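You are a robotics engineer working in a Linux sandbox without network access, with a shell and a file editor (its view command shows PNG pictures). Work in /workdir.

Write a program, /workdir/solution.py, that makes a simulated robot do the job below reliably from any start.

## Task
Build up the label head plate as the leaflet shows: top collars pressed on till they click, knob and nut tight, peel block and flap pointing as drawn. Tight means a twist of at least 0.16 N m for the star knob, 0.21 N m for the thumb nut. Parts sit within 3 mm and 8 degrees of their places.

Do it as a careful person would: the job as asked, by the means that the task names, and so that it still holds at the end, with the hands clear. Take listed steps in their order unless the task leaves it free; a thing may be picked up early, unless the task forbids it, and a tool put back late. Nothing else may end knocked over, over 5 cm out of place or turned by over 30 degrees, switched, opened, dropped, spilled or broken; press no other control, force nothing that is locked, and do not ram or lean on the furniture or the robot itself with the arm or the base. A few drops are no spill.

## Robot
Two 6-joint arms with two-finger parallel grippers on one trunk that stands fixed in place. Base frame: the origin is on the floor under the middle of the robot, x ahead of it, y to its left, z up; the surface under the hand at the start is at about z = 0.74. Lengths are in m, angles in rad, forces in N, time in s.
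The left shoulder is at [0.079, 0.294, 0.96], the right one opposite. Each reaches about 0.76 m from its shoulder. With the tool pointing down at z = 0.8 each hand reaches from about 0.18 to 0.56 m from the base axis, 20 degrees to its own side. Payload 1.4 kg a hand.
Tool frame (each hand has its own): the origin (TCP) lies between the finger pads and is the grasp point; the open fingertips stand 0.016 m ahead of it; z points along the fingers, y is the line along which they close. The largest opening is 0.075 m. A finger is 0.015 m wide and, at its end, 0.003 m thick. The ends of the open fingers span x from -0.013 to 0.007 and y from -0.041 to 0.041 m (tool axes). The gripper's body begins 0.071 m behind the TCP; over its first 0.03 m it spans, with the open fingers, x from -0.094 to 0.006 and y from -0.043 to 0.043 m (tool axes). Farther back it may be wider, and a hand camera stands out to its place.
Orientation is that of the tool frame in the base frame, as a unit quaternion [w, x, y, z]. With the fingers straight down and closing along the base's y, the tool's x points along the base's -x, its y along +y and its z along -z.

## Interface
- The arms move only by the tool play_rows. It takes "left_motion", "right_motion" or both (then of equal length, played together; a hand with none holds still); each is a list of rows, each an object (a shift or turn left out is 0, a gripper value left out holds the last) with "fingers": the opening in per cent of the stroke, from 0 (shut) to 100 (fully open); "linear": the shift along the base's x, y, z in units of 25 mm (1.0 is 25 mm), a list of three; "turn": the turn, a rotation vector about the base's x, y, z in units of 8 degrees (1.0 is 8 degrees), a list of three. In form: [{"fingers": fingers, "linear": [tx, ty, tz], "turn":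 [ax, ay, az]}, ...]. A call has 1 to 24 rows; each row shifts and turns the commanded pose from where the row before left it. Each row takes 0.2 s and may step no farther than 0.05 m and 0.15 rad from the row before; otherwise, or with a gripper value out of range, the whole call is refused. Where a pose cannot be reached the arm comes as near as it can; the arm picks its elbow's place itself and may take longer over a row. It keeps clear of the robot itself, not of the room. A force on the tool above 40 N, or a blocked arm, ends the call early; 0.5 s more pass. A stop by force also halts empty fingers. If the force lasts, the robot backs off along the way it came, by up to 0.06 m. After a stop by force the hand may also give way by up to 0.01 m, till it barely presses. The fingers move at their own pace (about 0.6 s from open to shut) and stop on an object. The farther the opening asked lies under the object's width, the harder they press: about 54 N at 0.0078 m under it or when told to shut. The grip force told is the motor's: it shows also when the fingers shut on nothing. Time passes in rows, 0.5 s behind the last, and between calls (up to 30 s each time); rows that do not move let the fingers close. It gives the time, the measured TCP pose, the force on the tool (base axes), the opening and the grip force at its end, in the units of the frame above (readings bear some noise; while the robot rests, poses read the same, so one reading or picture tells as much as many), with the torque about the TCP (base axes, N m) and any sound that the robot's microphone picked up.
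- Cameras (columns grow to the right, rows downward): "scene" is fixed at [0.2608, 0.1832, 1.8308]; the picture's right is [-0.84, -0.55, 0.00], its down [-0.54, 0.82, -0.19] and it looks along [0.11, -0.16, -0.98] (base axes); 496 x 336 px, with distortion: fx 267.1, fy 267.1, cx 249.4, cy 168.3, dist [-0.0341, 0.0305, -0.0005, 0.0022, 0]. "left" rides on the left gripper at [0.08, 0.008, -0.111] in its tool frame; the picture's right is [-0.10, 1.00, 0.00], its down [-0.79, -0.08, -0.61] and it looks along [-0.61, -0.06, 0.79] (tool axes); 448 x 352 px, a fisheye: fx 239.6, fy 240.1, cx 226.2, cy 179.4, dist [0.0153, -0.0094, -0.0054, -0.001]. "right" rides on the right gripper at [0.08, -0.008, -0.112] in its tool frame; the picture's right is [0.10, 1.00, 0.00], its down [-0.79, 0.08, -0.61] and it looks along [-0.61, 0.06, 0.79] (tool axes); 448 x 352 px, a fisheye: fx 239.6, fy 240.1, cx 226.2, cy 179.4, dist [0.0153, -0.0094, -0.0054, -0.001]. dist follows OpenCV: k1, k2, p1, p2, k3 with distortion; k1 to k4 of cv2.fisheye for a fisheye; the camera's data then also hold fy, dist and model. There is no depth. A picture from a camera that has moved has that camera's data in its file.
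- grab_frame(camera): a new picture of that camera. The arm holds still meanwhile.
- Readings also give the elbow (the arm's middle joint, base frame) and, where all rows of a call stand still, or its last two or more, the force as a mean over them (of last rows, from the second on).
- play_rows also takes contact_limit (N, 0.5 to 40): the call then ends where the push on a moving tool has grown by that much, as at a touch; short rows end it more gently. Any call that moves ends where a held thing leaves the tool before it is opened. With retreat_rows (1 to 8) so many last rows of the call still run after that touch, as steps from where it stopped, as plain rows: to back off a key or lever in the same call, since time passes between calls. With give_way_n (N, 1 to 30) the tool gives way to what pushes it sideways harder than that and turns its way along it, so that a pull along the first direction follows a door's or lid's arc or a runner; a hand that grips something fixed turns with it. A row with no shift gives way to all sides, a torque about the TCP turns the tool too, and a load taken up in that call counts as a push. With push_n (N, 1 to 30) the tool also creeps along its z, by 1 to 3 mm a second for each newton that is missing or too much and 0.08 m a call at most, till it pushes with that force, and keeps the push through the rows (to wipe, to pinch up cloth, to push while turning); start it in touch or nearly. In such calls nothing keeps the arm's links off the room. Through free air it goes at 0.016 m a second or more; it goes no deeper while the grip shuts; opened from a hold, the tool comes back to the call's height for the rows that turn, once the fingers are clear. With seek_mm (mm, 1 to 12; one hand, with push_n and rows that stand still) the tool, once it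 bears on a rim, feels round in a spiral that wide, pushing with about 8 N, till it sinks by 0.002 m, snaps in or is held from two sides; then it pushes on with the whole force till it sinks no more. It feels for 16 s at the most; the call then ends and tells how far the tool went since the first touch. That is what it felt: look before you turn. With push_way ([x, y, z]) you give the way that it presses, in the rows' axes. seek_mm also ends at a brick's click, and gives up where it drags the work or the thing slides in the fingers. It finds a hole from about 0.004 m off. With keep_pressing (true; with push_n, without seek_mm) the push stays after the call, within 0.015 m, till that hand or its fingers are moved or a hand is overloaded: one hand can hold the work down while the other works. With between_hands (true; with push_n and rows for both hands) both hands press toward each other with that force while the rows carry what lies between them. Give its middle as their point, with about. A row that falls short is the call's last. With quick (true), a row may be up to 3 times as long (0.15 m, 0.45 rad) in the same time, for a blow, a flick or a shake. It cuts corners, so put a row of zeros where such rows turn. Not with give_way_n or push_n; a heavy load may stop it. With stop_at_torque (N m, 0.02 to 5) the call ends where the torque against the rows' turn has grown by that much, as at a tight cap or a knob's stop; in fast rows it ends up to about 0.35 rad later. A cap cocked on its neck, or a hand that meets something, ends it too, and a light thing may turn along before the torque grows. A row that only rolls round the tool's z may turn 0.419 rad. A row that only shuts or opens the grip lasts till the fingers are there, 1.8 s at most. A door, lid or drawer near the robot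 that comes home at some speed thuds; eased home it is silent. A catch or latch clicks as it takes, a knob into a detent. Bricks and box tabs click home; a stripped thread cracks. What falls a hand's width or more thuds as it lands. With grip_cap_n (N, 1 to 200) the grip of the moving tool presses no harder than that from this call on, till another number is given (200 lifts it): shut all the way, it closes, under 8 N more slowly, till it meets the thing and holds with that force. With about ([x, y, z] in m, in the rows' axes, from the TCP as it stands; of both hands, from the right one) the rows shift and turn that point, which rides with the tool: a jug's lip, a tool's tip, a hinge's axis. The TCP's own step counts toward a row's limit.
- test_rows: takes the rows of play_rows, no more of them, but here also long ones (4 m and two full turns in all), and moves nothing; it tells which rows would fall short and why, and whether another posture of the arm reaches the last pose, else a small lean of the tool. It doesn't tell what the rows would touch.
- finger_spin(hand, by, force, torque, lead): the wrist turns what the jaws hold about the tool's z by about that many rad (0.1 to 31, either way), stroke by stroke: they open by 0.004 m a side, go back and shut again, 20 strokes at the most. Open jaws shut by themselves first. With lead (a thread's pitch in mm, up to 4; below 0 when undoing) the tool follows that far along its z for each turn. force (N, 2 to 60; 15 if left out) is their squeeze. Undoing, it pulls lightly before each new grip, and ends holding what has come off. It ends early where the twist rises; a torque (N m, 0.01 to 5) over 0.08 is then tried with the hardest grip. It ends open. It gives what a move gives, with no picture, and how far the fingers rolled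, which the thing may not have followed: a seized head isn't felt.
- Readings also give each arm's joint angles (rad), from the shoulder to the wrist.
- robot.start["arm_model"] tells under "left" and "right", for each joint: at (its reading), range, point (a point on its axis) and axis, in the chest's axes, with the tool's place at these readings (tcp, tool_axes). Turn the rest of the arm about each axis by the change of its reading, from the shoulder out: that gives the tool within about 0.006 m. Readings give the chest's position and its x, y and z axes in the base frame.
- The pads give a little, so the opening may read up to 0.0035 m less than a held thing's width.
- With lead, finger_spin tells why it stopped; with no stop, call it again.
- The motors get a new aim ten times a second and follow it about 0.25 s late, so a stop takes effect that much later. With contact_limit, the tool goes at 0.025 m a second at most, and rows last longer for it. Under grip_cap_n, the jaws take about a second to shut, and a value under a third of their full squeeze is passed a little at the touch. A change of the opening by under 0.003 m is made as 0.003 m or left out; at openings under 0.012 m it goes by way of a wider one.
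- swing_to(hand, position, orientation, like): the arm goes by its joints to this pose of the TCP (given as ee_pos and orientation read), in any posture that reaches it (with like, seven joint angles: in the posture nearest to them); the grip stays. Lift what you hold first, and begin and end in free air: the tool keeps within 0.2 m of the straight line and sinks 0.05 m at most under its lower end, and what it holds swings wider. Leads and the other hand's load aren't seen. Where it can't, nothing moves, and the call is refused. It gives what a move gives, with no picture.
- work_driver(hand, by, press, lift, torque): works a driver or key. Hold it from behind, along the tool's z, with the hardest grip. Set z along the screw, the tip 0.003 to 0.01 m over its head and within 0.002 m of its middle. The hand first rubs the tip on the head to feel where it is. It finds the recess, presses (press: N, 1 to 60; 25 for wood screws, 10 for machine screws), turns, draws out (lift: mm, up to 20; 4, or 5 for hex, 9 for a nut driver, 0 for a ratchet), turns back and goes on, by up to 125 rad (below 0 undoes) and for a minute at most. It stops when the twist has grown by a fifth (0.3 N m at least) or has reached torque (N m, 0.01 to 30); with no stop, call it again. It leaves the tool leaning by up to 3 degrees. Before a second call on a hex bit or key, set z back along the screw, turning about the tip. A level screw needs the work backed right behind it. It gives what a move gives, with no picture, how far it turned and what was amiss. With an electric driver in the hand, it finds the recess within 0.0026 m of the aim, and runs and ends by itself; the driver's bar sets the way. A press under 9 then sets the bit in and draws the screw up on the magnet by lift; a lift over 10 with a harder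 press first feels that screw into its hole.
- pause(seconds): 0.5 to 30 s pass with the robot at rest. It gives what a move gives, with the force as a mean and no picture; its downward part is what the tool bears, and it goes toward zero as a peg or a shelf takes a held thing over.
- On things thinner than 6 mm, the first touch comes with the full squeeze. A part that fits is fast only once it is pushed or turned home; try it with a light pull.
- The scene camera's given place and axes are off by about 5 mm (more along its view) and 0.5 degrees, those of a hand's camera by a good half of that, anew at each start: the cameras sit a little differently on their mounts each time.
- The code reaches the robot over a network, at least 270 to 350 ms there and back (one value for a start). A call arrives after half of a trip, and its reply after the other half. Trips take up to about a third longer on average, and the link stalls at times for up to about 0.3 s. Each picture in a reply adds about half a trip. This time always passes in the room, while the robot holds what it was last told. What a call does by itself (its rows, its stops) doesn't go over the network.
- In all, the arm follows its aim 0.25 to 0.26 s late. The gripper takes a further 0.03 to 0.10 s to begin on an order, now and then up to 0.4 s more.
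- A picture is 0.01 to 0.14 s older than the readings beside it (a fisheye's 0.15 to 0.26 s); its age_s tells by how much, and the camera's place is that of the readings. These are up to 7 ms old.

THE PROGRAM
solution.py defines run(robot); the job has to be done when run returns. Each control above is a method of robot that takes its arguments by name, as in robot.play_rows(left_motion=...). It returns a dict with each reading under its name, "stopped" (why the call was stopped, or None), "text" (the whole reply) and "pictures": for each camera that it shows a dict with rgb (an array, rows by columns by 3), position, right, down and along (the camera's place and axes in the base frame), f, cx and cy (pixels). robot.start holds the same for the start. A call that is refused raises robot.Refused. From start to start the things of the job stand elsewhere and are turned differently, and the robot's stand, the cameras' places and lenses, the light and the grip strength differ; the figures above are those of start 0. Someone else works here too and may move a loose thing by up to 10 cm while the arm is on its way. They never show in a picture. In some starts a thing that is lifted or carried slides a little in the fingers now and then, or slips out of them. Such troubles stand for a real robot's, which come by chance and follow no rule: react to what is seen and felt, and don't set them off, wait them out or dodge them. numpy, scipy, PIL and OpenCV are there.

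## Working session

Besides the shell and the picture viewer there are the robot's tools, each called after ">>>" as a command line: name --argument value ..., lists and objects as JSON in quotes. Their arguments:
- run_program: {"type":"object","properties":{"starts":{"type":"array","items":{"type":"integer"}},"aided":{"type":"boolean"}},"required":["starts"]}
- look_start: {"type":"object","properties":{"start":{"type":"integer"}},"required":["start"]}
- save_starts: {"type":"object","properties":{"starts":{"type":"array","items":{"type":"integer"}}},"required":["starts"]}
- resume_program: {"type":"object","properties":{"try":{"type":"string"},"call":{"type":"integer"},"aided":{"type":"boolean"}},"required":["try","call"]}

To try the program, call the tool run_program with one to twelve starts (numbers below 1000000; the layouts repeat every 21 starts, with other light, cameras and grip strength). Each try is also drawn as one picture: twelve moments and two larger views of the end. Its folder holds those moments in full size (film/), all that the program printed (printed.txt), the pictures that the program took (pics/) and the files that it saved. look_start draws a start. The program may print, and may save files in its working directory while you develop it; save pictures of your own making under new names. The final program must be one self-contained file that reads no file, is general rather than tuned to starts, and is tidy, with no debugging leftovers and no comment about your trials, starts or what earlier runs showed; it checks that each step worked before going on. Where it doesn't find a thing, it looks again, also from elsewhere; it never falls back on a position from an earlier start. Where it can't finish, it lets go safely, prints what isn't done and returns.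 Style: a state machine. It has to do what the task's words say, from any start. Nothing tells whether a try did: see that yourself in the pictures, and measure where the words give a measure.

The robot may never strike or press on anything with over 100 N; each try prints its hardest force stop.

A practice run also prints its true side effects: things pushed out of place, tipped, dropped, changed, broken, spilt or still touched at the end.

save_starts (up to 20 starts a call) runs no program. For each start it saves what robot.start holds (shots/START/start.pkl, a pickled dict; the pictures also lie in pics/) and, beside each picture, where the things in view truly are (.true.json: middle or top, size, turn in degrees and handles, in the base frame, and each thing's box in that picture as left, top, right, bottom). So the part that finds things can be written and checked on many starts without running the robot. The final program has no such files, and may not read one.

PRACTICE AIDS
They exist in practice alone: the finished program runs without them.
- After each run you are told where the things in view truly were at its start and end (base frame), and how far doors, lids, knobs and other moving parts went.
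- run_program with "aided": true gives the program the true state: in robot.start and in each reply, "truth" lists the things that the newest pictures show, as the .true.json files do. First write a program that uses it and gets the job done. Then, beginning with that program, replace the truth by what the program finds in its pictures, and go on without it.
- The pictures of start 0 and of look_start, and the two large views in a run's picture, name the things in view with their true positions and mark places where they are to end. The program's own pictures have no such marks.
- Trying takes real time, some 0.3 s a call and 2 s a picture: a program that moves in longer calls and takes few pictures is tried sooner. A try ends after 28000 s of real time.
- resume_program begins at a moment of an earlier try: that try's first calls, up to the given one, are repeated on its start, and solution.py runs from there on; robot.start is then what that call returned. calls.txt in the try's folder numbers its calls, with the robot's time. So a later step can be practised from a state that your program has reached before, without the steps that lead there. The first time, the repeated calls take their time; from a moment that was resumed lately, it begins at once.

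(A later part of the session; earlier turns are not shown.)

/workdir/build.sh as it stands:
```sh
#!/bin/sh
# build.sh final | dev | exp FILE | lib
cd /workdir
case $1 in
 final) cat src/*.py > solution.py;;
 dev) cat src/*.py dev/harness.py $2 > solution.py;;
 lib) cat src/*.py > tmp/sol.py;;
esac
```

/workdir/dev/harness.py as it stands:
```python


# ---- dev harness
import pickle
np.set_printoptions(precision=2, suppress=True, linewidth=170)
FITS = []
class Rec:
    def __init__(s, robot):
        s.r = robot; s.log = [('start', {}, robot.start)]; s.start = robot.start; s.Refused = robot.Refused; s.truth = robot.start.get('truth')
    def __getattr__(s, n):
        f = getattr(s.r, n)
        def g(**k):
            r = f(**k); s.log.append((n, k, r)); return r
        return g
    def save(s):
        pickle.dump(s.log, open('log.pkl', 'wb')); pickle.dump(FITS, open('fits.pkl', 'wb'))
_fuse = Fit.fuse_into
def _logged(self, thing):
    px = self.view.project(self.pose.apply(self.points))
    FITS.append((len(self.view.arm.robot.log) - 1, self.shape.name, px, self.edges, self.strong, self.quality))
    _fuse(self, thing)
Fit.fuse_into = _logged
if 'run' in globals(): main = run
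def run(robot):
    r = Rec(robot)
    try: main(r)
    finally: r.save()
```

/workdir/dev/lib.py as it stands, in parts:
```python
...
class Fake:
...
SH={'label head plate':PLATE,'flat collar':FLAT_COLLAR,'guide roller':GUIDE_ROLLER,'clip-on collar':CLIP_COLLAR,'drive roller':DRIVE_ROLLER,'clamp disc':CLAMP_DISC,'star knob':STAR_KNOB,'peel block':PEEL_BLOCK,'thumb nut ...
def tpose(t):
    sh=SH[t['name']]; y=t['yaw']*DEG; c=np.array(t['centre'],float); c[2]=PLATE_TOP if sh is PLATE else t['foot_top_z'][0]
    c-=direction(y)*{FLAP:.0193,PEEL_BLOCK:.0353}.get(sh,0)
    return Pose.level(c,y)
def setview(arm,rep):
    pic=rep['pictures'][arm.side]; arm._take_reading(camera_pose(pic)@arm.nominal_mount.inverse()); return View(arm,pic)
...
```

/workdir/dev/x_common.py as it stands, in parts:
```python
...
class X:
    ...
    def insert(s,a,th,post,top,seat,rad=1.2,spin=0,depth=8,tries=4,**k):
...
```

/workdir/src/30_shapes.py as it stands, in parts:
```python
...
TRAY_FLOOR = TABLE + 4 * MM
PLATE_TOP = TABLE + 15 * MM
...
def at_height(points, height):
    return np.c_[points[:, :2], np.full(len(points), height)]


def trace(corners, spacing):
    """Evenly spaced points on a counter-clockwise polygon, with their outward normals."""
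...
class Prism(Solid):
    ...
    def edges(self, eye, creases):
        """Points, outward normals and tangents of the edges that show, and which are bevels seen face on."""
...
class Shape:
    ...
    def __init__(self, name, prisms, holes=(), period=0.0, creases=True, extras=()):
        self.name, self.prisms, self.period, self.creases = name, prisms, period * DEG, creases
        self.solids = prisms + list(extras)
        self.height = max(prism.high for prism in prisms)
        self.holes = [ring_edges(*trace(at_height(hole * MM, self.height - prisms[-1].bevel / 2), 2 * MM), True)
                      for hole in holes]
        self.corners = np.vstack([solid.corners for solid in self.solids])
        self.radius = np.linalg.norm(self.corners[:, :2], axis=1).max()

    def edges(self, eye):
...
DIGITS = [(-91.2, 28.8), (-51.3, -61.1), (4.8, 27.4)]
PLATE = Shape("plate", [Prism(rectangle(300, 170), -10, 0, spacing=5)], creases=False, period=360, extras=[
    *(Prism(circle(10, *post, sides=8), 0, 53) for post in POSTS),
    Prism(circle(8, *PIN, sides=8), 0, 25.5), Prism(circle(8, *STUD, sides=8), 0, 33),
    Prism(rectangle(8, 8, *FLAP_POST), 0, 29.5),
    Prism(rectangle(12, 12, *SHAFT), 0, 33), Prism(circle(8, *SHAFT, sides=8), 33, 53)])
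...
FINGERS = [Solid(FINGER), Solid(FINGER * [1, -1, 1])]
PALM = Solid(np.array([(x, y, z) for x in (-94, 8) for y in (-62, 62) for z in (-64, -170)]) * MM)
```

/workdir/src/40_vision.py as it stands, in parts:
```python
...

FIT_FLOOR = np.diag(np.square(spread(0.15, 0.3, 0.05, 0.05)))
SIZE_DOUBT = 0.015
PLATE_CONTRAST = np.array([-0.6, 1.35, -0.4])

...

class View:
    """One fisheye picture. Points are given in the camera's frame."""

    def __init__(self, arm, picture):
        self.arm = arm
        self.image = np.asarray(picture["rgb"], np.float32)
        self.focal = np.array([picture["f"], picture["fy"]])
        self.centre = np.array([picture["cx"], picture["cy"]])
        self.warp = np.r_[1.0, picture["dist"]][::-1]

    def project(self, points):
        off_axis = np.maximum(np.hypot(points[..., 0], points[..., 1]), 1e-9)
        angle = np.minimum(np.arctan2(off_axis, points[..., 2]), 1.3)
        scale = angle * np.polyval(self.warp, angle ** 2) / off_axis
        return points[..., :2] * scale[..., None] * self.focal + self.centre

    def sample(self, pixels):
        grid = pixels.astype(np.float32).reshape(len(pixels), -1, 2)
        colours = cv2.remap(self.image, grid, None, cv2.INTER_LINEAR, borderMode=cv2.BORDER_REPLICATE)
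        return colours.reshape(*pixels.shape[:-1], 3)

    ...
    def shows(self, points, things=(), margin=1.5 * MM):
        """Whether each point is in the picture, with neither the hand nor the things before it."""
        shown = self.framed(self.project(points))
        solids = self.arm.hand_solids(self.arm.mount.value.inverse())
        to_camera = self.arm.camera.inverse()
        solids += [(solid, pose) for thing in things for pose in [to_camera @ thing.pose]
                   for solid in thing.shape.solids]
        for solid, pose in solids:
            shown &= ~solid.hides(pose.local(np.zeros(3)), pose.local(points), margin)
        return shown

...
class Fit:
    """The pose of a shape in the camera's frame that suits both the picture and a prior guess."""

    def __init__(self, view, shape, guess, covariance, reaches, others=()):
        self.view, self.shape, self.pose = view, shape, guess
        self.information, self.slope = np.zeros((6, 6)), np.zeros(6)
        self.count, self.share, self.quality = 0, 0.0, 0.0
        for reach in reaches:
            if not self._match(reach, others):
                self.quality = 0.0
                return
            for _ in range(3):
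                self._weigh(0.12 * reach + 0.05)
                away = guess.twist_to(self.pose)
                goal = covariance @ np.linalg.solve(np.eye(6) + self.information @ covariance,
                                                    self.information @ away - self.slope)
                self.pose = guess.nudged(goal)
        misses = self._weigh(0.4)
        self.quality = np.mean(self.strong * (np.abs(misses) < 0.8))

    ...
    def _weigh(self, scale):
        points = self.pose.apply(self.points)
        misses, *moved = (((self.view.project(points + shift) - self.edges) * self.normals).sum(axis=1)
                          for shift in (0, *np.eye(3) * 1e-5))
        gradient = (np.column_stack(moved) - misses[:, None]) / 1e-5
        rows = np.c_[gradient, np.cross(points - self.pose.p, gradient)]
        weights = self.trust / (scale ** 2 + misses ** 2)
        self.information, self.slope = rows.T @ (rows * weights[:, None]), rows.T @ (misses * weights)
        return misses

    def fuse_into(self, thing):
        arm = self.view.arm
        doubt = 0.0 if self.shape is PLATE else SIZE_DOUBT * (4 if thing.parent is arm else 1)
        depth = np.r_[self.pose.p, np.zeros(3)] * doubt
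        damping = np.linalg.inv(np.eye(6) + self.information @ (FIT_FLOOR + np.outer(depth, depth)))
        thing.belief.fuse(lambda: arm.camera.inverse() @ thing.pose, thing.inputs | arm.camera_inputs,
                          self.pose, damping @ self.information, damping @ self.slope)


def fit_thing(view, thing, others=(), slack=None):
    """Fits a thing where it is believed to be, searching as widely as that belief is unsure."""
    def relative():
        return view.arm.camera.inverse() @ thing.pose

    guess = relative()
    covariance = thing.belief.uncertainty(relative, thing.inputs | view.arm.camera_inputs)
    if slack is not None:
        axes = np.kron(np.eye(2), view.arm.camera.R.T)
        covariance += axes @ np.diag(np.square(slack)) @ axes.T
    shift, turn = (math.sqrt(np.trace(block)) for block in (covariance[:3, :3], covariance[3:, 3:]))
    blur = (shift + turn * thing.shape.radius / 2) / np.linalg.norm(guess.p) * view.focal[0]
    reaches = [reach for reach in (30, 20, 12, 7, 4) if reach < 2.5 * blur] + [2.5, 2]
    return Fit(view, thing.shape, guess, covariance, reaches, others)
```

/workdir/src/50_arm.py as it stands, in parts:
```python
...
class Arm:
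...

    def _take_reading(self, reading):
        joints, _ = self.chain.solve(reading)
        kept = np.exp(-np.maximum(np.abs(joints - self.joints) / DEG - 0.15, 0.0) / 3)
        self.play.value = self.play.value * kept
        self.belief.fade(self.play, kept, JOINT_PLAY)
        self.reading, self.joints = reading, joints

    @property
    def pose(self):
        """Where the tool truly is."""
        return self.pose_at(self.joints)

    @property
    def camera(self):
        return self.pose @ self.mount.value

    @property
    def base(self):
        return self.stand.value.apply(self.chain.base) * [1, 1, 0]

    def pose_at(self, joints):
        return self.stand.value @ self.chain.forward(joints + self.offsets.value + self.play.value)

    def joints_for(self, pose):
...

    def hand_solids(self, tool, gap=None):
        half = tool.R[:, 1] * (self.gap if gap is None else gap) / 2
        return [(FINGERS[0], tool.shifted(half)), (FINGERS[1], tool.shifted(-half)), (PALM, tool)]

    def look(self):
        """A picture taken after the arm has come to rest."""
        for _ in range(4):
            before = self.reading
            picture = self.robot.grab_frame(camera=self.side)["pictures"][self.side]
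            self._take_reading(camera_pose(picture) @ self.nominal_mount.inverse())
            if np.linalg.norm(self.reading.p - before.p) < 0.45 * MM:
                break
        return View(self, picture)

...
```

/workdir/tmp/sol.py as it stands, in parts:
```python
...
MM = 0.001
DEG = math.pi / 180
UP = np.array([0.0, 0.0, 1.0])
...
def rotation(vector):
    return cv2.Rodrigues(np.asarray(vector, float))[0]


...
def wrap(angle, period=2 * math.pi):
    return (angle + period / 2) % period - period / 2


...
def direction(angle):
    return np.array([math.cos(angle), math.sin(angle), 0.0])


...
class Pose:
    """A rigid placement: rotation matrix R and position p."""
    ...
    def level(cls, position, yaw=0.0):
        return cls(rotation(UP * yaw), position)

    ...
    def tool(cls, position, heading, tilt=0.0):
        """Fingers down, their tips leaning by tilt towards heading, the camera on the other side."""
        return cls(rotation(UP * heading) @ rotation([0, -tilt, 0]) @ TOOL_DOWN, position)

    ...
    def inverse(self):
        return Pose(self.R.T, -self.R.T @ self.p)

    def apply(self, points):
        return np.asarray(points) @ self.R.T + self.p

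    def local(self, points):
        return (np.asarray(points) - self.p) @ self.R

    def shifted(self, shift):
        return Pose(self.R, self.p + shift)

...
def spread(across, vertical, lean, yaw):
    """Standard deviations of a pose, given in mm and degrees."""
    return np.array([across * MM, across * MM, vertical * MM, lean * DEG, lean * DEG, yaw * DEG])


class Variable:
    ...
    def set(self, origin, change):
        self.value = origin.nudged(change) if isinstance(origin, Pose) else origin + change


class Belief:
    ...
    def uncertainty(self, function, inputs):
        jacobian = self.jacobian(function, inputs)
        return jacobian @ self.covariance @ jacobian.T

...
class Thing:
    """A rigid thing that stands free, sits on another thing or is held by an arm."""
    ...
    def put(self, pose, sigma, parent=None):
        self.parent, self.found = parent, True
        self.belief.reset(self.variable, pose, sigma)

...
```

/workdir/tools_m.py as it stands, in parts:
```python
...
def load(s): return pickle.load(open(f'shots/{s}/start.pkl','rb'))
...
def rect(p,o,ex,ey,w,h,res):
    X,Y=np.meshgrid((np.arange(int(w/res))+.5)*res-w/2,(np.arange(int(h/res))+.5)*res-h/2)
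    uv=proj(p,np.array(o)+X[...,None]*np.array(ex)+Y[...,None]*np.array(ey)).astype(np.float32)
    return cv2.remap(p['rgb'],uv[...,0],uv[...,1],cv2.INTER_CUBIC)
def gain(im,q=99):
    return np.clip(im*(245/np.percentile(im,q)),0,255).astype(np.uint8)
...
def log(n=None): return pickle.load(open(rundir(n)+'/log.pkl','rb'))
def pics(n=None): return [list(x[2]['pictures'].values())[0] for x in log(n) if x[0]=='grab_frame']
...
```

View /workdir/tmp/a.png

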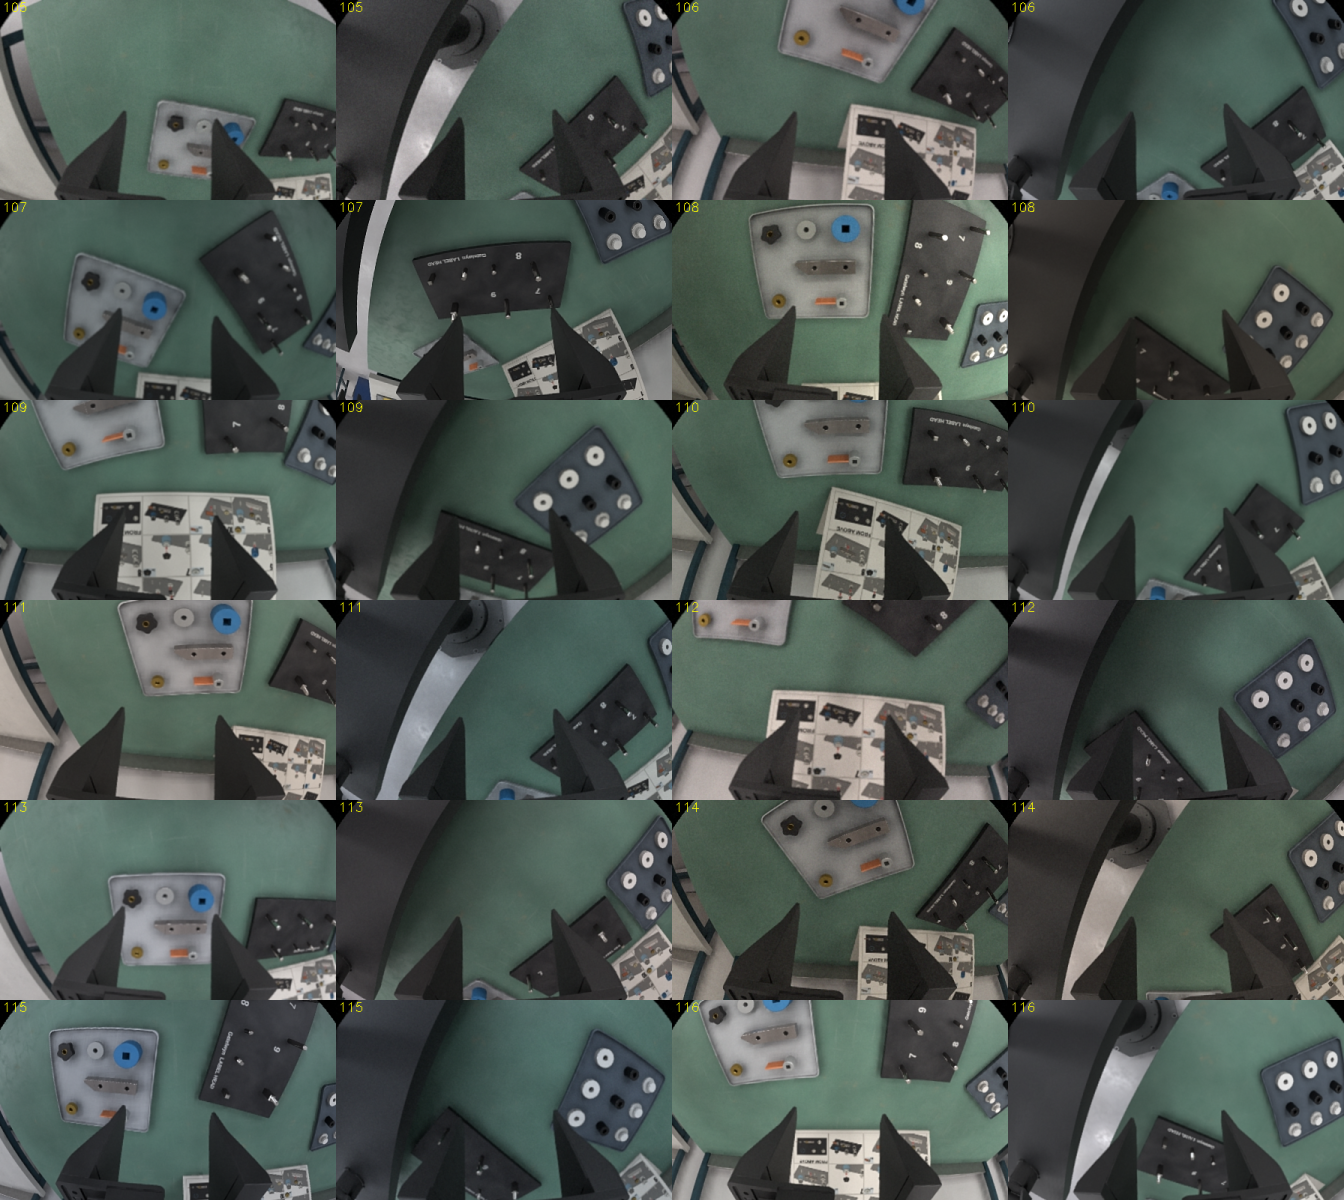

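```bash
cd /workdir; python3 - <<'E'
s=open('src/40_vision.py').read()
s=s.replace('''FIT_FLOOR = np.diag(np.square(spread(0.15, 0.3, 0.05, 0.05)))
SIZE_DOUBT = 0.015
''','''FIT_FLOOR = np.diag(np.square(spread(0.15, 0.3, 0.05, 0.05)))
SIZE_DOUBT = 0.01
''')
s=s.replace('''class View:
''','''def is_table(colours):
    return colours @ [-1.0, 2.0, -1.0] > 0.09 * (colours.sum(axis=-1) + 20)


class View:
''')
s=s.replace('''        self.warp = np.r_[1.0, picture["dist"]][::-1]
''','''        self.warp = np.r_[1.0, picture["dist"]][::-1]
        self.joints, self.gap = arm.joints, arm.gap
        colours = cv2.blur(self.image, (5, 5))[::4, ::4].reshape(-1, 3)
        self.table_colour = np.median(colours[is_table(colours)] if is_table(colours).any() else colours, axis=0)

    @property
    def camera(self):
        """Where the picture was taken, by all that is known now."""
        return self.arm.pose_at(self.joints) @ self.arm.mount.value
''')
s=s.replace("self.arm.hand_solids(self.arm.mount.value.inverse())","hand_solids(self.arm.mount.value.inverse(), self.gap)")
s=s.replace("to_camera = self.arm.camera.inverse()","to_camera = self.camera.inverse()")
s=s.replace('''    def __init__(self, view, shape, guess, covariance, reaches, others=()):
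        self.view, self.shape, self.pose = view, shape, guess
''','''    def __init__(self, view, shape, guess, covariance, reaches, others=(), may_lean=False):
        self.view, self.shape, self.pose = view, shape, guess
        self.turns = np.eye(3) if may_lean or shape is PLATE else np.outer(*[view.camera.R[2]] * 2)
''')
s=s.replace("np.cross(points - self.pose.p, gradient)]","np.cross(points - self.pose.p, gradient) @ self.turns]")
s=s.replace('''        doubt = 0.0 if self.shape is PLATE else SIZE_DOUBT * (4 if thing.parent is arm else 1)
        depth = np.r_[self.pose.p, np.zeros(3)] * doubt
''','''        depth = np.r_[self.pose.p, np.zeros(3)] * (0.0 if self.shape is PLATE else SIZE_DOUBT)
''')
s=s.replace('''    def fuse_into(self, thing):
''','''    @property
    def colour(self):
        """The logarithm of the colour within the outline, relative to the table's."""
        inner = self.pose.apply(0.75 * self.points + 0.25 * self.shape.middle)
        colours = self.view.sample(self.view.project(inner))
        return np.log((np.median(colours, axis=0) + 5) / (self.view.table_colour + 5))

    def fuse_into(self, thing):
''')
a=s.index('def fit_thing')
s=s[:a]+'''def fit_near(view, shape, guess, covariance, others=(), may_lean=False):
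    """Fits a shape near a pose in the camera's frame, searching as widely as that pose is unsure."""
    shift, turn = (math.sqrt(np.trace(block)) for block in (covariance[:3, :3], covariance[3:, 3:]))
    blur = (shift + turn * shape.radius / 2) / np.linalg.norm(guess.p) * view.focal[0]
    reaches = [reach for reach in (30, 20, 12, 7, 4) if reach < 2.5 * blur] + [2.5, 2]
    return Fit(view, shape, guess, covariance, reaches, others, may_lean)


def in_camera_axes(view, sigma):
    axes = np.kron(np.eye(2), view.camera.R.T)
    return axes @ np.diag(np.square(sigma)) @ axes.T


def fit_thing(view, thing, others=(), slack=np.zeros(6)):
    """Fits a thing where it is believed to be, or as far from there as the slack allows."""
    def relative():
        return view.arm.camera.inverse() @ thing.pose

    covariance = thing.belief.uncertainty(relative, thing.inputs | view.arm.camera_inputs)
    return fit_near(view, thing.shape, relative(), covariance + in_camera_axes(view, slack), others, slack[3] > 0)


class Overhead:
    """A picture's edges, redrawn on a level plane and sorted by their direction."""

    DIRECTIONS = 16

    def __init__(self, view, height, pitch, half, contrast=None):
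        self.view, self.camera, self.height, self.pitch = view, view.camera, height, pitch
        self.size = 2 * round(half / pitch)
        self.corner = self.camera.p[:2] - half
        cells = np.moveaxis(np.mgrid[:self.size, :self.size], 0, -1)
        points = self.camera.local(self.points(cells.reshape(-1, 2)))
        image = view.sample(view.project(points).reshape(self.size, self.size, 2))
        image = cv2.GaussianBlur(image, (0, 0), 0.8) * 100 / view.table_colour.mean()
        self.shown = view.shows(points, margin=3 * MM).reshape(self.size, self.size)
        slopes = np.stack(np.gradient(image, axis=(0, 1)), axis=-1)
        self.edges = []
        for angle in np.arange(self.DIRECTIONS) * 2 * math.pi / self.DIRECTIONS:
            along, across = (slopes @ direction(angle + turn)[:2] for turn in (0, math.pi / 2))
            if contrast is None:
                strength = (np.linalg.norm(along, axis=-1) - np.linalg.norm(across, axis=-1)) / math.sqrt(3)
            else:
                strength = along @ contrast - np.abs(across @ contrast)
            strength = np.maximum(cv2.dilate(strength.astype(np.float32), np.ones((3, 3))), 0) ** 2
            self.edges.append(np.where(self.shown, strength / (strength + 6), 0.2).astype(np.float32))

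    def points(self, cells):
        return at_height(self.corner + cells * self.pitch, self.height)

    def match(self, shape, pose, reach):
        """How well the shape's edges agree with the picture when it is shifted by up to `reach` cells."""
        eye = self.camera.p
        points, outward, tangents, _ = shape.edges(pose.local(eye))
        chosen = np.linspace(0, len(points) - 1, min(len(points), 48)).astype(int)
        rays = [pose.apply(points[chosen] + offset * MM) - eye for offset in (0, outward[chosen], tangents[chosen])]
        cells, beside, ahead = (((eye + ray * (self.height - eye[2]) / ray[:, 2:])[:, :2] - self.corner) / self.pitch
                                for ray in rays)
        normals = (ahead - cells)[:, ::-1] * [1, -1]
        normals *= np.sign(((beside - cells) * normals).sum(axis=1))[:, None]
        kinds = np.round(np.arctan2(normals[:, 1], normals[:, 0]) / (2 * math.pi) * self.DIRECTIONS).astype(int)
        cells = np.round(cells).astype(int) - reach
        side = 2 * reach + 1
        if cells.min() < 0 or cells.max() + side > self.size:
            return np.zeros((side, side))
        return sum(self.edges[kind][i:i + side, j:j + side] for kind, (i, j) in zip(kinds, cells)) / len(cells)

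    def guesses(self, shape, floor, tile, radius, count):
        """The likeliest poses of an upright shape within the radius from under the camera."""
        turn = max(3 * self.pitch / shape.radius, 4 * DEG)
        period = math.pi if shape is PLATE else shape.period
        reach, found = math.ceil(tile / 2 / self.pitch), []
        grid = np.mgrid[-8:9, -8:9].reshape(2, -1).T * tile
        for centre in at_height(self.camera.p[:2] + grid[np.linalg.norm(grid, axis=1) < radius], floor):
            for yaw in np.linspace(0, period, max(1, round(period / turn)), endpoint=False):
                pose = Pose.level(centre - rotation(UP * yaw) @ shape.middle * [1, 1, 0], yaw)
                scores = self.match(shape, pose, reach)
                shift = (np.array(np.unravel_index(scores.argmax(), scores.shape)) - reach) * self.pitch
                found.append((scores.max(), pose.shifted(np.r_[shift, 0])))
        best = []
        for score, pose in sorted(found, key=lambda item: -item[0]):
            if len(best) < count and all(np.linalg.norm(pose.p - other.p) > 6 * self.pitch for _, other in best):
                best.append((score, pose))
        return best
'''
open('src/40_vision.py','w').write(s)
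s=open('src/30_shapes.py').read()
s=s.replace('''        self.radius = np.linalg''','''        self.middle = (self.corners.min(axis=0) + self.corners.max(axis=0)) / 2
        self.radius = np.linalg''')
s+='''

def hand_solids(tool, gap):
    half = tool.R[:, 1] * gap / 2
    return [(FINGERS[0], tool.shifted(half)), (FINGERS[1], tool.shifted(-half)), (PALM, tool)]
'''
open('src/30_shapes.py','w').write(s)
s=open('src/50_arm.py').read()
a=s.index('    def hand_solids'); b=s.index('    def look')
s=s[:a]+s[b:]
open('src/50_arm.py','w').write(s)
E
cat > dev/t_plate.py <<'E'
exec(open('dev/lib.py').read())
def marks(view,pose):
    patch=np.mgrid[-3:4,-3:4].reshape(2,-1).T*2.
    out=[]
    for d in DIGITS:
        P=pose.apply(at_height((patch+d)*MM,0))
        if view.shows(P).all(): 
            g=view.sample(view.project(P)).mean(axis=1); out.append((np.percentile(g,88)-np.percentile(g,10))/view.table_colour.mean())
    return out
for s in map(int,sys.argv[1:]):
    L=M.log('23_%d'%s); st=L[0][2]; T=[tpose(t) for t in st['truth'] if 'plate' in t['name']][0]
    for i,(n,k,r) in enumerate(L):
        if n!='grab_frame' or (i+1<len(L) and L[i+1][0]=='grab_frame'): continue
        B=Belief(); a=Arm(Fake(st),k['camera'],B); a.gap=.075; v=setview(a,r); t0=time.time()
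        o=Overhead(v,PLATE_TOP,4*MM,.6,PLATE_CONTRAST); G=o.guesses(PLATE,PLATE_TOP,.5,.1,2); t1=time.time()
        txt=''
        for sc,p in G:
            f=fit_near(v,PLATE,a.camera.inverse()@p,in_camera_axes(v,spread(8,10,3,3))); w=a.camera@f.pose
            e=np.linalg.norm(w.p-T.p)*1e3; dy=wrap(w.yaw-T.yaw)/DEG; flip=Pose.level([0,0,0],math.pi*(abs(dy)>90))
            txt+=' | sc %.2f q %.2f sh %.2f e %3.0f yaw %4.0f '%(sc,f.quality,f.share,e,wrap(dy,180))
            if f.quality>.6: txt+=str(np.array(marks(v,f.pose@flip)))+str(np.array(marks(v,f.pose@flip@Pose.level([0,0,0],math.pi))))
        print(s,i,a.side[0],'%.1fs'%(t1-t0),txt)
E
python3 dev/t_plate.py 105 108 114
```

```text
105 4 r 0.3s  | sc 0.43 q 0.56 sh 0.77 e 123 yaw   -5  | sc 0.40 q 0.23 sh 0.86 e 177 yaw    1 
105 6 r 0.3s  | sc 0.44 q 0.48 sh 0.79 e  87 yaw   -5  | sc 0.39 q 0.56 sh 0.62 e 333 yaw   80 
105 8 r 0.2s  | sc 0.83 q 0.97 sh 0.90 e  11 yaw   -5 [0.48 0.65 0.7 ][0.05 0.03 0.06] | sc 0.42 q 0.49 sh 0.73 e 103 yaw   84 
105 11 r 0.2s  | sc 0.70 q 0.99 sh 0.79 e  39 yaw   -5 [0.67 0.92 0.77][0.05 0.03 0.8 ] | sc 0.37 q 0.42 sh 0.60 e 134 yaw   86 
105 14 r 0.2s  | sc 0.48 q 0.98 sh 0.70 e  51 yaw   -5 [][0.04 0.03] | sc 0.37 q 0.39 sh 0.80 e 133 yaw   85 
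105 16 r 0.2s  | sc 0.55 q 0.90 sh 0.53 e  30 yaw   -5 [0.67][0.3  0.04] | sc 0.38 q 0.39 sh 0.86 e 119 yaw   83 
105 21 l 0.2s  | sc 0.46 q 0.47 sh 0.74 e 380 yaw  -21  | sc 0.46 q 0.64 sh 0.76 e  54 yaw   -0 [0.06 0.09][0.1  0.14 0.09]
105 24 l 0.2s  | sc 0.66 q 0.97 sh 0.83 e  11 yaw   -0 [1.01 0.97 0.81][0.77 0.04 0.07] | sc 0.53 q 0.65 sh 0.60 e 374 yaw   70 [0.05][0.86 0.38 0.14]
105 26 l 0.2s  | sc 0.84 q 0.98 sh 0.93 e  17 yaw   -0 [1.22 1.19 0.99][0.06 0.05 0.07] | sc 0.49 q 0.60 sh 0.89 e 127 yaw   89 [0.08 0.06 0.05][0.05 0.06]
105 28 l 0.2s  | sc 0.78 q 0.98 sh 0.82 e  23 yaw   -0 [0.94 1.19 0.87][0.07 0.06 0.98] | sc 0.42 q 0.51 sh 0.63 e  69 yaw   90 
105 31 l 0.2s  | sc 0.43 q 0.68 sh 0.31 e 306 yaw   72 [][0.7] | sc 0.40 q 0.43 sh 0.73 e  72 yaw  -90 
105 33 l 0.2s  | sc 0.52 q 0.93 sh 0.57 e  13 yaw   -0 [0.86 0.88 0.79][0.07] | sc 0.45 q 0.66 sh 0.85 e 362 yaw  -22 [0.51 0.23 0.37][1.32 0.06 1.33]
108 4 r 0.2s  | sc 0.73 q 0.95 sh 0.71 e  11 yaw   -4 [1.41 1.54 1.33][0.05 0.04 0.82] | sc 0.48 q 0.41 sh 0.73 e  24 yaw    5 
108 6 r 0.2s  | sc 0.53 q 0.97 sh 0.41 e  13 yaw   -3 [][0.06 0.07] | sc 0.47 q 0.97 sh 0.41 e  13 yaw   -4 [][0.06 0.06]
108 9 r 0.2s  | sc 0.51 q 1.00 sh 0.40 e  13 yaw   -3 [][0.05] | sc 0.48 q 0.53 sh 0.87 e 306 yaw   14 
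108 12 r 0.2s  | sc 0.43 q 0.45 sh 0.85 e 324 yaw   12  | sc 0.43 q 0.48 sh 0.93 e 308 yaw  -78 
108 15 r 0.2s  | sc 0.78 q 0.99 sh 0.79 e  17 yaw   -4 [1.25 1.04][0.05 0.05 0.09] | sc 0.44 q 0.61 sh 0.58 e  85 yaw   86 [0.79][0.09 0.05 0.64]
108 18 r 0.2s  | sc 0.82 q 1.00 sh 0.88 e   7 yaw   -4 [1.26 1.35 1.17][0.04 0.04 0.05] | sc 0.41 q 0.48 sh 0.71 e  97 yaw   86 
108 23 l 0.2s  | sc 0.44 q 0.47 sh 0.85 e 336 yaw  -75  | sc 0.39 q 0.45 sh 0.73 e 730 yaw   10 
108 25 l 0.2s  | sc 0.48 q 0.53 sh 0.88 e 316 yaw  -73  | sc 0.47 q 0.53 sh 0.84 e 324 yaw   17 
108 27 l 0.2s  | sc 0.49 q 0.52 sh 0.95 e 303 yaw  -72  | sc 0.49 q 0.55 sh 0.83 e 303 yaw  -73 
108 30 l 0.2s  | sc 0.61 q 0.99 sh 0.92 e  38 yaw    2 [0.94 0.67 0.97][0.03 0.02 0.06] | sc 0.50 q 0.50 sh 0.85 e 246 yaw   17 
108 33 l 0.2s  | sc 0.34 q 0.50 sh 0.79 e 277 yaw   17  | sc 0.29 q 0.43 sh 0.71 e 333 yaw  -83 
108 35 l 0.2s  | sc 0.42 q 0.62 sh 0.50 e 260 yaw  -74 [0.43 0.59 0.05][0.19 0.07] | sc 0.33 q 0.51 sh 0.51 e 255 yaw  -75 
114 3 r 0.2s  | sc 0.41 q 0.53 sh 0.83 e 312 yaw   42  | sc 0.39 q 0.21 sh 0.84 e 326 yaw   52 
114 5 r 0.2s  | sc 0.39 q 0.30 sh 1.00 e 112 yaw   87  | sc 0.36 q 0.55 sh 0.62 e 378 yaw   40 
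114 8 r 0.2s  | sc 0.87 q 0.98 sh 0.95 e   8 yaw   -3 [0.95 1.23 0.89][0.05 0.05 0.09] | sc 0.46 q 0.33 sh 0.93 e  20 yaw    8 
114 11 r 0.2s  | sc 0.56 q 0.95 sh 0.93 e  12 yaw   -3 [1.19 1.35 0.99][0.8  0.06 0.07] | sc 0.54 q 0.24 sh 0.93 e  95 yaw  -89 
114 13 r 0.2s  | sc 0.42 q 0.35 sh 0.74 e 193 yaw    9  | sc 0.42 q 0.69 sh 0.37 e 352 yaw   41 [0.13][0.3]
114 15 r 0.2s  | sc 0.40 q 0.19 sh 0.59 e 332 yaw   25  | sc 0.38 q 0.84 sh 0.24 e 508 yaw  -82 [][]
114 20 l 0.2s  | sc 0.47 q 0.36 sh 0.71 e 113 yaw  -83  | sc 0.41 q 0.55 sh 0.69 e 318 yaw   89 
114 23 l 0.2s  | sc 0.52 q 0.63 sh 0.66 e 299 yaw    1 [0.06 0.06][0.82 0.33 0.21] | sc 0.52 q 0.44 sh 0.97 e 300 yaw   89 
114 26 l 0.2s  | sc 0.77 q 0.99 sh 0.96 e  16 yaw    1 [1.17 1.26 0.86][0.05 0.04 0.04] | sc 0.52 q 0.58 sh 0.76 e 291 yaw  -88 
114 29 l 0.2s  | sc 0.62 q 0.98 sh 0.94 e  14 yaw    1 [1.3  1.21 0.95][0.05 0.03 0.06] | sc 0.50 q 0.68 sh 0.62 e  70 yaw  -86 [0.37 0.04][0.05 0.06 0.59]
114 32 l 0.2s  | sc 0.38 q 0.51 sh 0.68 e  97 yaw  -87  | sc 0.36 q 0.37 sh 0.76 e 111 yaw    1 
114 35 l 0.2s  | sc 0.45 q 0.39 sh 0.88 e 311 yaw  -89  | sc 0.43 q 0.47 sh 0.86 e 231 yaw  -89 
```

```bash
cd /workdir; cat > dev/t_parts.py <<'E'
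exec(open('dev/lib.py').read())
rows=[]
for s in map(int,sys.argv[1:]):
    L=M.log('23_%d'%s); st=L[0][2]; TT=[(SH[t['name']],tpose(t)) for t in st['truth'] if t['name'] in SH]; T=TT[0][1]
    B=Belief(); arms={h:Arm(Fake(st),h,B) for h in('left','right')}; plate=Thing(PLATE,B); plate.put(T,spread(1,.5,.1,.5))
    idx=[i for i,(n,k,r) in enumerate(L) if n=='grab_frame' and not(i+1<len(L) and L[i+1][0]=='grab_frame')]
    cal=set()
    for i in idx*2:
        a=arms[L[i][1]['camera']]; a.gap=.075; v=setview(a,L[i][2])
        if a not in cal:
            o=Overhead(v,PLATE_TOP,4*MM,.6,PLATE_CONTRAST); sc,p=o.guesses(PLATE,PLATE_TOP,.5,.1,2)[0]
            if abs(wrap(p.yaw-T.yaw))>90*DEG: p=p@Pose.level([0,0,0],math.pi)
            f=fit_near(v,PLATE,a.camera.inverse()@p,in_camera_axes(v,spread(8,10,3,3)))
            if f.quality>.88 and f.share>.6: f.fuse_into(plate); cal.add(a)
        else:
            f=fit_thing(v,plate)
            if f.quality>.85: f.fuse_into(plate)
    for i in idx:
        a=arms[L[i][1]['camera']]; v=setview(a,L[i][2]); f=fit_thing(v,plate)
        if f.quality>.85: f.fuse_into(plate)
        t0=time.time(); o=Overhead(v,TRAY_FLOOR+10*MM,1.25*MM,.36)
        for sh in list(SH.values())[1:]:
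            vis=[p for x,p in TT if x is sh and np.linalg.norm((p.p-a.camera.p)[:2])<.25 and v.shows(a.camera.local(p.apply(sh.corners))).mean()>.9]
            hit=set()
            for rank,(sc,p) in enumerate(o.guesses(sh,TRAY_FLOOR,.06,.26,8)):
                f=fit_near(v,sh,a.camera.inverse()@p,in_camera_axes(v,spread(2,2,0,5)))
                if f.quality==0: continue
                w=a.camera@f.pose; d,x,tp=min(((np.linalg.norm((w.apply(sh.middle)-q.apply(x.middle))[:2]),x,q) for x,q in TT[1:]),key=lambda z:z[0])
                ok=d<.012 and x is sh and abs(wrap(w.yaw-tp.yaw,sh.period or 1e-9))<15*DEG
                if ok: hit.add(id(tp))
                rows.append(dict(s=s,i=i,shape=sh.name,rank=rank,score=sc,q=f.quality,share=f.share,col=f.colour,ok=ok,on=x.name if d<.02 else '-',d=d,p=w.p,dist=np.linalg.norm((w.p-a.camera.p)[:2])))
            for p in vis:
                if id(p) not in hit: print('miss',s,i,sh.name,'%.2f'%np.linalg.norm((p.p-a.camera.p)[:2]))
    print(s,'%.1f s per view'%(time.time()-t0),len(cal)); sys.stdout.flush()
pickle.dump(rows,open('tmp/rows%s.pkl'%sys.argv[1],'wb'))
E
./build.sh lib; (python3 dev/t_parts.py 105 106 107 108 109 110 > tmp/o1.txt 2>&1 & python3 dev/t_parts.py 111 112 113 114 115 116 > tmp/o2.txt 2>&1; wait); cat tmp/o1.txt tmp/o2.txt | tail -70
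```

```text
Still running in the background as job /tmp/bash_jobs.1000/20f748303f15 (pid 4050).
```

```bash
cd /workdir; cat tmp/o1.txt tmp/o2.txt | tail -40; top -bn1 | head -12
```

```text
105 10.5 s per view 2
106 9.4 s per view 2
miss 107 22 flat collar 0.24
107 9.1 s per view 2
108 8.5 s per view 2
109 10.1 s per view 2
111 10.4 s per view 2
miss 112 21 flat collar 0.24
miss 112 23 flat collar 0.10
miss 112 23 flat collar 0.14
miss 112 23 flat collar 0.20
miss 112 23 guide roller 0.16
miss 112 23 guide roller 0.19
miss 112 23 guide roller 0.24
miss 112 23 clip-on collar 0.23
112 9.4 s per view 1
miss 113 26 clip-on collar 0.25
113 10.3 s per view 2
miss 114 3 peel block 0.22
114 9.4 s per view 2
top - 15:41:24 up  2:32,  0 users,  load average: 2.12, 2.05, 1.25
Tasks: 85 total, 3 running, 82 sleep, 0 d-sleep, 0 stopped, 0 zombie
%Cpu(s):100.0 us,  0.0 sy,  0.0 ni,  0.0 id,  0.0 wa,  0.0 hi,  0.0 si,  0.0 st 
MiB Mem :   3984.7 total,   3138.2 free,    666.3 used,    404.5 buff/cache     
MiB Swap:      0.0 total,      0.0 free,      0.0 used.   3318.4 avail Mem 

  PID USER      PR  NI    VIRT    RES    SHR S  %CPU  %MEM     TIME+ COMMAND
 4056 agent     20   0  704344 247628  49252 R  97.4   6.1   9:35.64 python3.13
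 4057 agent     20   0  653732 197016  49264 R  97.4   4.8   9:37.95 python3.13
    1 root      10 -10   66012  13492   9916 S   0.0   0.3   0:31.85 process_a+
    2 root      20   0       0      0      0 S   0.0   0.0   0:00.00 kthreadd
    3 root      20   0       0      0      0 S   0.0   0.0   0:00.00 pool_work+
```

```bash
cd /workdir; sleep 100; tail -3 tmp/o1.txt tmp/o2.txt; cat > tmp/r.py <<'E'
import pickle,numpy as np
np.set_printoptions(precision=2,suppress=True,linewidth=170)
R=pickle.load(open('tmp/rows105.pkl','rb'))+pickle.load(open('tmp/rows111.pkl','rb'))
R=[r for r in R if not(r['s']==112 and r['i']>20)]
Mx=np.array([[1,1,1],[1,0,-1],[-1,2,-1]])/np.array([[3],[2],[4]])
for sh in dict.fromkeys(r['shape'] for r in R):
    ok=[r for r in R if r['shape']==sh and r['ok'] and r['share']>.8]
    C=np.array([Mx@r['col'] for r in ok]); m=np.median(C,0)
    print(sh,len(ok),'score',np.percentile([r['score'] for r in ok],[0,5,50]),'q',np.percentile([r['q'] for r in ok],[0,5,50]),'rank',max(r['rank'] for r in ok),'col',m,'lo',np.percentile(C,2,0)-m,'hi',np.percentile(C,98,0)-m)
    bad=[r for r in R if r['shape']==sh and not r['ok'] and r['share']>.8 and (np.abs(Mx@r['col']-m)<[.4,.15,.08]).all()]
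    for r in sorted(bad,key=lambda r:-r['q'])[:5]: print('     bad %d/%d sc %.2f q %.2f on %s d %.0f dist %.2f'%(r['s'],r['i'],r['score'],r['q'],r['on'],r['d']*1e3,r['dist']),r['p'],Mx@r['col']-m)
E
python3 tmp/r.py
```

```text
tail: option used in invalid context -- 3
Traceback (most recent call last):
  File "/workdir/tmp/r.py", line 3, in <module>
    R=pickle.load(open('tmp/rows105.pkl','rb'))+pickle.load(open('tmp/rows111.pkl','rb'))
                  ~~~~^^^^^^^^^^^^^^^^^^^^^^^^
FileNotFoundError: [Errno 2] No such file or directory: 'tmp/rows105.pkl'
```

```bash
cd /workdir; sleep 45; tail -n 8 tmp/o1.txt tmp/o2.txt; python3 tmp/r.py
```

```text
==> tmp/o1.txt <==
105 10.5 s per view 2
106 9.4 s per view 2
miss 107 22 flat collar 0.24
107 9.1 s per view 2
108 8.5 s per view 2
109 10.1 s per view 2
miss 110 16 peel block 0.23
110 9.5 s per view 2

==> tmp/o2.txt <==
miss 115 20 guide roller 0.23
miss 115 22 guide roller 0.14
miss 115 22 guide roller 0.20
miss 115 22 clip-on collar 0.17
miss 115 22 clip-on collar 0.22
115 10.7 s per view 1
miss 116 21 guide roller 0.24
116 9.0 s per view 2
flat collar 121 score [0.51 0.63 0.99] q [0.08 0.42 0.84] rank 7 col [ 0.73  0.08 -0.09] lo [-0.27 -0.01 -0.  ] hi [0.13 0.01 0.  ]
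     bad 115/22 sc 0.97 q 0.93 on - d 22 dist 0.27 [0.46 0.04 0.74] [-0.22  0.01  0.  ]
     bad 115/22 sc 0.99 q 0.87 on flat collar d 19 dist 0.21 [0.44 0.11 0.74] [-0.08  0.01 -0.  ]
     bad 115/20 sc 0.98 q 0.87 on flat collar d 16 dist 0.20 [0.42 0.18 0.74] [-0.11  0.01 -0.  ]
     bad 111/5 sc 0.92 q 0.78 on clamp disc d 2 dist 0.10 [ 0.5  -0.29  0.74] [-0.35 -0.02  0.  ]
     bad 108/4 sc 0.96 q 0.76 on clamp disc d 1 dist 0.06 [ 0.31 -0.41  0.74] [-0.28 -0.03  0.01]
guide roller 102 score [0.72 0.78 0.9 ] q [0.76 0.8  0.88] rank 3 col [-1.05  0.04 -0.09] lo [-0.28 -0.06 -0.02] hi [0.15 0.02 0.02]
     bad 115/22 sc 0.88 q 0.91 on guide roller d 19 dist 0.21 [0.51 0.12 0.74] [-0.16 -0.    0.  ]
     bad 115/22 sc 0.90 q 0.89 on guide roller d 15 dist 0.15 [0.49 0.19 0.74] [-0.05 -0.04 -0.  ]
     bad 115/20 sc 0.85 q 0.86 on guide roller d 18 dist 0.24 [0.49 0.2  0.74] [-0.19  0.01  0.  ]
     bad 115/20 sc 0.87 q 0.85 on - d 21 dist 0.29 [0.51 0.14 0.74] [-0.29  0.01  0.02]
     bad 108/12 sc 0.58 q 0.49 on - d 156 dist 0.22 [ 0.5  -0.13  0.74] [0.39 0.04 0.01]
clip-on collar 70 score [0.46 0.56 0.96] q [0.15 0.26 0.77] rank 7 col [ 0.56  0.08 -0.09] lo [-0.24 -0.01 -0.  ] hi [0.08 0.01 0.01]
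     bad 115/22 sc 0.97 q 0.80 on clip-on collar d 15 dist 0.18 [0.56 0.21 0.74] [-0.03  0.   -0.  ]
     bad 115/22 sc 0.96 q 0.73 on - d 21 dist 0.24 [0.58 0.14 0.74] [-0.13  0.01 -0.  ]
     bad 106/17 sc 0.82 q 0.65 on clamp disc d 2 dist 0.14 [ 0.42 -0.28  0.74] [-0.14 -0.01  0.  ]
     bad 113/4 sc 0.77 q 0.64 on clamp disc d 4 dist 0.13 [ 0.43 -0.36  0.74] [-0.2  -0.02  0.01]
     bad 114/23 sc 0.92 q 0.64 on flat collar d 2 dist 0.12 [0.5  0.38 0.75] [ 0.11 -0.01  0.  ]
drive roller 27 score [0.5  0.63 0.92] q [0.3  0.5  0.94] rank 7 col [ 0.02 -0.41 -0.01] lo [-0.19 -0.02 -0.01] hi [0.13 0.04 0.01]
     bad 114/15 sc 0.61 q 0.40 on drive roller d 17 dist 0.16 [ 0.46 -0.29  0.75] [-0.12  0.04  0.  ]
     bad 113/18 sc 0.60 q 0.39 on drive roller d 14 dist 0.17 [ 0.45 -0.3   0.75] [-0.12  0.02 -0.01]
     bad 115/16 sc 0.64 q 0.37 on drive roller d 7 dist 0.22 [ 0.35 -0.42  0.74] [-0.26  0.09 -0.05]
     bad 110/3 sc 0.54 q 0.37 on drive roller d 14 dist 0.17 [ 0.45 -0.29  0.75] [-0.07  0.02 -0.  ]
     bad 116/14 sc 0.52 q 0.34 on - d 22 dist 0.22 [ 0.43 -0.39  0.74] [-0.32  0.12 -0.03]
clamp disc 20 score [0.58 0.6  0.89] q [0.39 0.62 0.84] rank 5 col [ 0.36  0.06 -0.08] lo [-0.08 -0.01 -0.  ] hi [0.13 0.   0.  ]
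     bad 114/23 sc 1.00 q 0.78 on flat collar d 4 dist 0.08 [0.48 0.31 0.75] [ 0.37  0.01 -0.  ]
     bad 107/22 sc 0.77 q 0.78 on flat collar d 3 dist 0.17 [0.45 0.26 0.75] [ 0.3   0.02 -0.  ]
     bad 115/11 sc 0.67 q 0.78 on flat collar d 5 dist 0.18 [0.44 0.05 0.75] [ 0.38  0.02 -0.01]
     bad 108/27 sc 1.00 q 0.76 on flat collar d 3 dist 0.07 [0.45 0.15 0.75] [ 0.4   0.01 -0.01]
     bad 114/23 sc 1.00 q 0.75 on flat collar d 2 dist 0.09 [0.47 0.25 0.75] [ 0.37  0.01 -0.  ]
star knob 21 score [0.7  0.86 0.93] q [0.44 0.62 0.68] rank 1 col [-0.78  0.07 -0.09] lo [-0.08 -0.01 -0.01] hi [0.26 0.01 0.01]
     bad 106/32 sc 0.61 q 0.53 on guide roller d 5 dist 0.25 [0.44 0.27 0.74] [-0.1  -0.01 -0.  ]
     bad 111/26 sc 0.58 q 0.53 on guide roller d 10 dist 0.23 [0.55 0.31 0.74] [-0.15 -0.03 -0.01]
     bad 109/8 sc 0.57 q 0.52 on guide roller d 12 dist 0.25 [0.45 0.07 0.74] [-0.07 -0.04  0.  ]
     bad 105/14 sc 0.55 q 0.50 on - d 202 dist 0.23 [ 0.44 -0.04  0.74] [ 0.27 -0.   -0.  ]
     bad 111/26 sc 0.61 q 0.50 on guide roller d 5 dist 0.24 [0.55 0.32 0.74] [-0.21 -0.03  0.  ]
peel block 33 score [0.54 0.55 0.74] q [0.36 0.37 0.74] rank 7 col [ 0.04  0.1  -0.09] lo [-0.1  -0.02 -0.  ] hi [0.11 0.01 0.01]
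     bad 110/16 sc 0.70 q 0.84 on peel block d 18 dist 0.26 [ 0.51 -0.34  0.74] [-0. -0.  0.]
     bad 105/8 sc 0.67 q 0.77 on peel block d 17 dist 0.24 [ 0.58 -0.29  0.74] [0.03 0.   0.  ]
     bad 109/3 sc 0.67 q 0.76 on peel block d 17 dist 0.17 [ 0.46 -0.42  0.74] [-0.01 -0.01  0.  ]
     bad 114/5 sc 0.73 q 0.75 on peel block d 17 dist 0.12 [ 0.53 -0.29  0.74] [ 0.01  0.01 -0.  ]
     bad 113/18 sc 0.60 q 0.75 on peel block d 17 dist 0.25 [ 0.5  -0.36  0.74] [ 0.06 -0.    0.  ]
thumb nut 12 score [0.56 0.62 0.93] q [0.22 0.51 0.78] rank 3 col [-0.18  0.46  0.02] lo [-0.11 -0.06 -0.02] hi [0.08 0.02 0.01]
flap 23 score [0.62 0.63 0.84] q [0.43 0.56 0.8 ] rank 3 col [ 0.15  0.25 -0.11] lo [-0.15 -0.07 -0.03] hi [0.14 0.04 0.02]
     bad 114/5 sc 0.71 q 0.44 on flap d 1 dist 0.18 [ 0.58 -0.25  0.74] [-0.14  0.13 -0.01]
     bad 115/7 sc 0.56 q 0.42 on flap d 13 dist 0.18 [ 0.5  -0.45  0.74] [ 0.09 -0.15  0.01]
     bad 108/4 sc 0.72 q 0.39 on thumb nut d 20 dist 0.19 [ 0.44 -0.48  0.75] [-0.08 -0.08  0.05]
     bad 114/8 sc 0.69 q 0.38 on - d 22 dist 0.13 [ 0.5  -0.24  0.74] [-0.17 -0.15  0.02]
     bad 110/5 sc 0.72 q 0.37 on - d 20 dist 0.21 [ 0.58 -0.41  0.74] [ 0.02 -0.09  0.05]
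```

```bash
cd /workdir; cat > tmp/m.py <<'E'
import sys; sys.path.insert(0,'.')
import tools_m as M, numpy as np, cv2
def flat(p):
    # plane through (0.72,y,0.74) leaning back
    return M.rect(p,(0.78,p['position'][1]*.6,0.84),(0,-1,0),(-.6,0,-.8),.8,.45,.0009)
sift=cv2.SIFT_create(); g=lambda im:cv2.cvtColor(M.gain(im),cv2.COLOR_RGB2GRAY)
ref=flat(M.pics('23_109')[1]); 
allp={s:M.pics('23_%d'%s) for s in range(105,117)}
ref=flat(allp[109][1]); kr,dr=sift.detectAndCompute(g(ref),None); out=[]
cv2.imwrite('tmp/b.png',M.gain(ref)[:,:,::-1])
for s,P in allp.items():
    W=[]
    for p in P:
        im=flat(p); k,d=sift.detectAndCompute(g(im),None)
        if d is None: continue
        m=[a for a,b in cv2.BFMatcher().knnMatch(d,dr,2) if a.distance<.75*b.distance]
        if len(m)<8: continue
        H,inl=cv2.findHomography(np.float32([k[a.queryIdx].pt for a in m]),np.float32([kr[a.trainIdx].pt for a in m]),cv2.RANSAC,3)
        if H is not None and inl.sum()>12: W.append((inl.sum(),cv2.warpPerspective(M.gain(im),H,ref.shape[1::-1])))
    W.sort(key=lambda x:-x[0]); print(s,[int(w[0]) for w in W])
    if W: out.append((s,np.max([w[1] for w in W[:1]],0)))
import pickle; pickle.dump(out,open('tmp/leaf.pkl','wb'))
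E
python3 tmp/m.py
```

```text
105 [95, 75, 61, 59, 58, 57, 56, 55, 54, 54, 51, 43, 37, 26, 24, 22]
106 [63, 60, 57, 56, 55, 53, 52, 51, 50, 44, 40, 39, 33, 30, 29, 13]
107 [77, 77, 74, 41, 41, 37, 32, 28, 24, 24, 21, 20, 13]
108 [106, 99, 61, 48, 48, 32, 31, 29, 27, 18, 18, 17, 14, 14, 13]
109 [404, 109, 104, 53, 48, 48, 46, 44, 36, 34, 28, 27, 15]
110 [78, 75, 59, 58, 57, 54, 54, 53, 52, 48, 46, 43, 41, 31, 30, 26, 23]
111 [84, 81, 80, 79, 78, 73, 72, 71, 69, 67, 66, 51, 50, 46, 45, 45]
112 [148, 116, 115, 48, 47, 42, 39, 37, 37, 25, 23, 22, 20, 18, 17, 14, 14]
113 [81, 79, 79, 73, 68, 65, 63, 62, 56, 53, 46, 44, 44, 43, 42, 41, 41, 40, 15]
114 [73, 66, 64, 63, 62, 62, 61, 56, 56, 53, 47, 47, 42, 41, 41, 40, 35]
115 [83, 76, 75, 61, 59, 58, 56, 50, 46, 45, 43, 41, 34, 32, 24]
116 [82, 80, 45, 45, 45, 45, 43, 42, 38, 36, 31, 30, 29, 27]/workdir/tmp/m.py:20: RuntimeWarning: overflow encountered in scalar negative
  W.sort(key=lambda x:-x[0]); print(s,[int(w[0]) for w in W])
```

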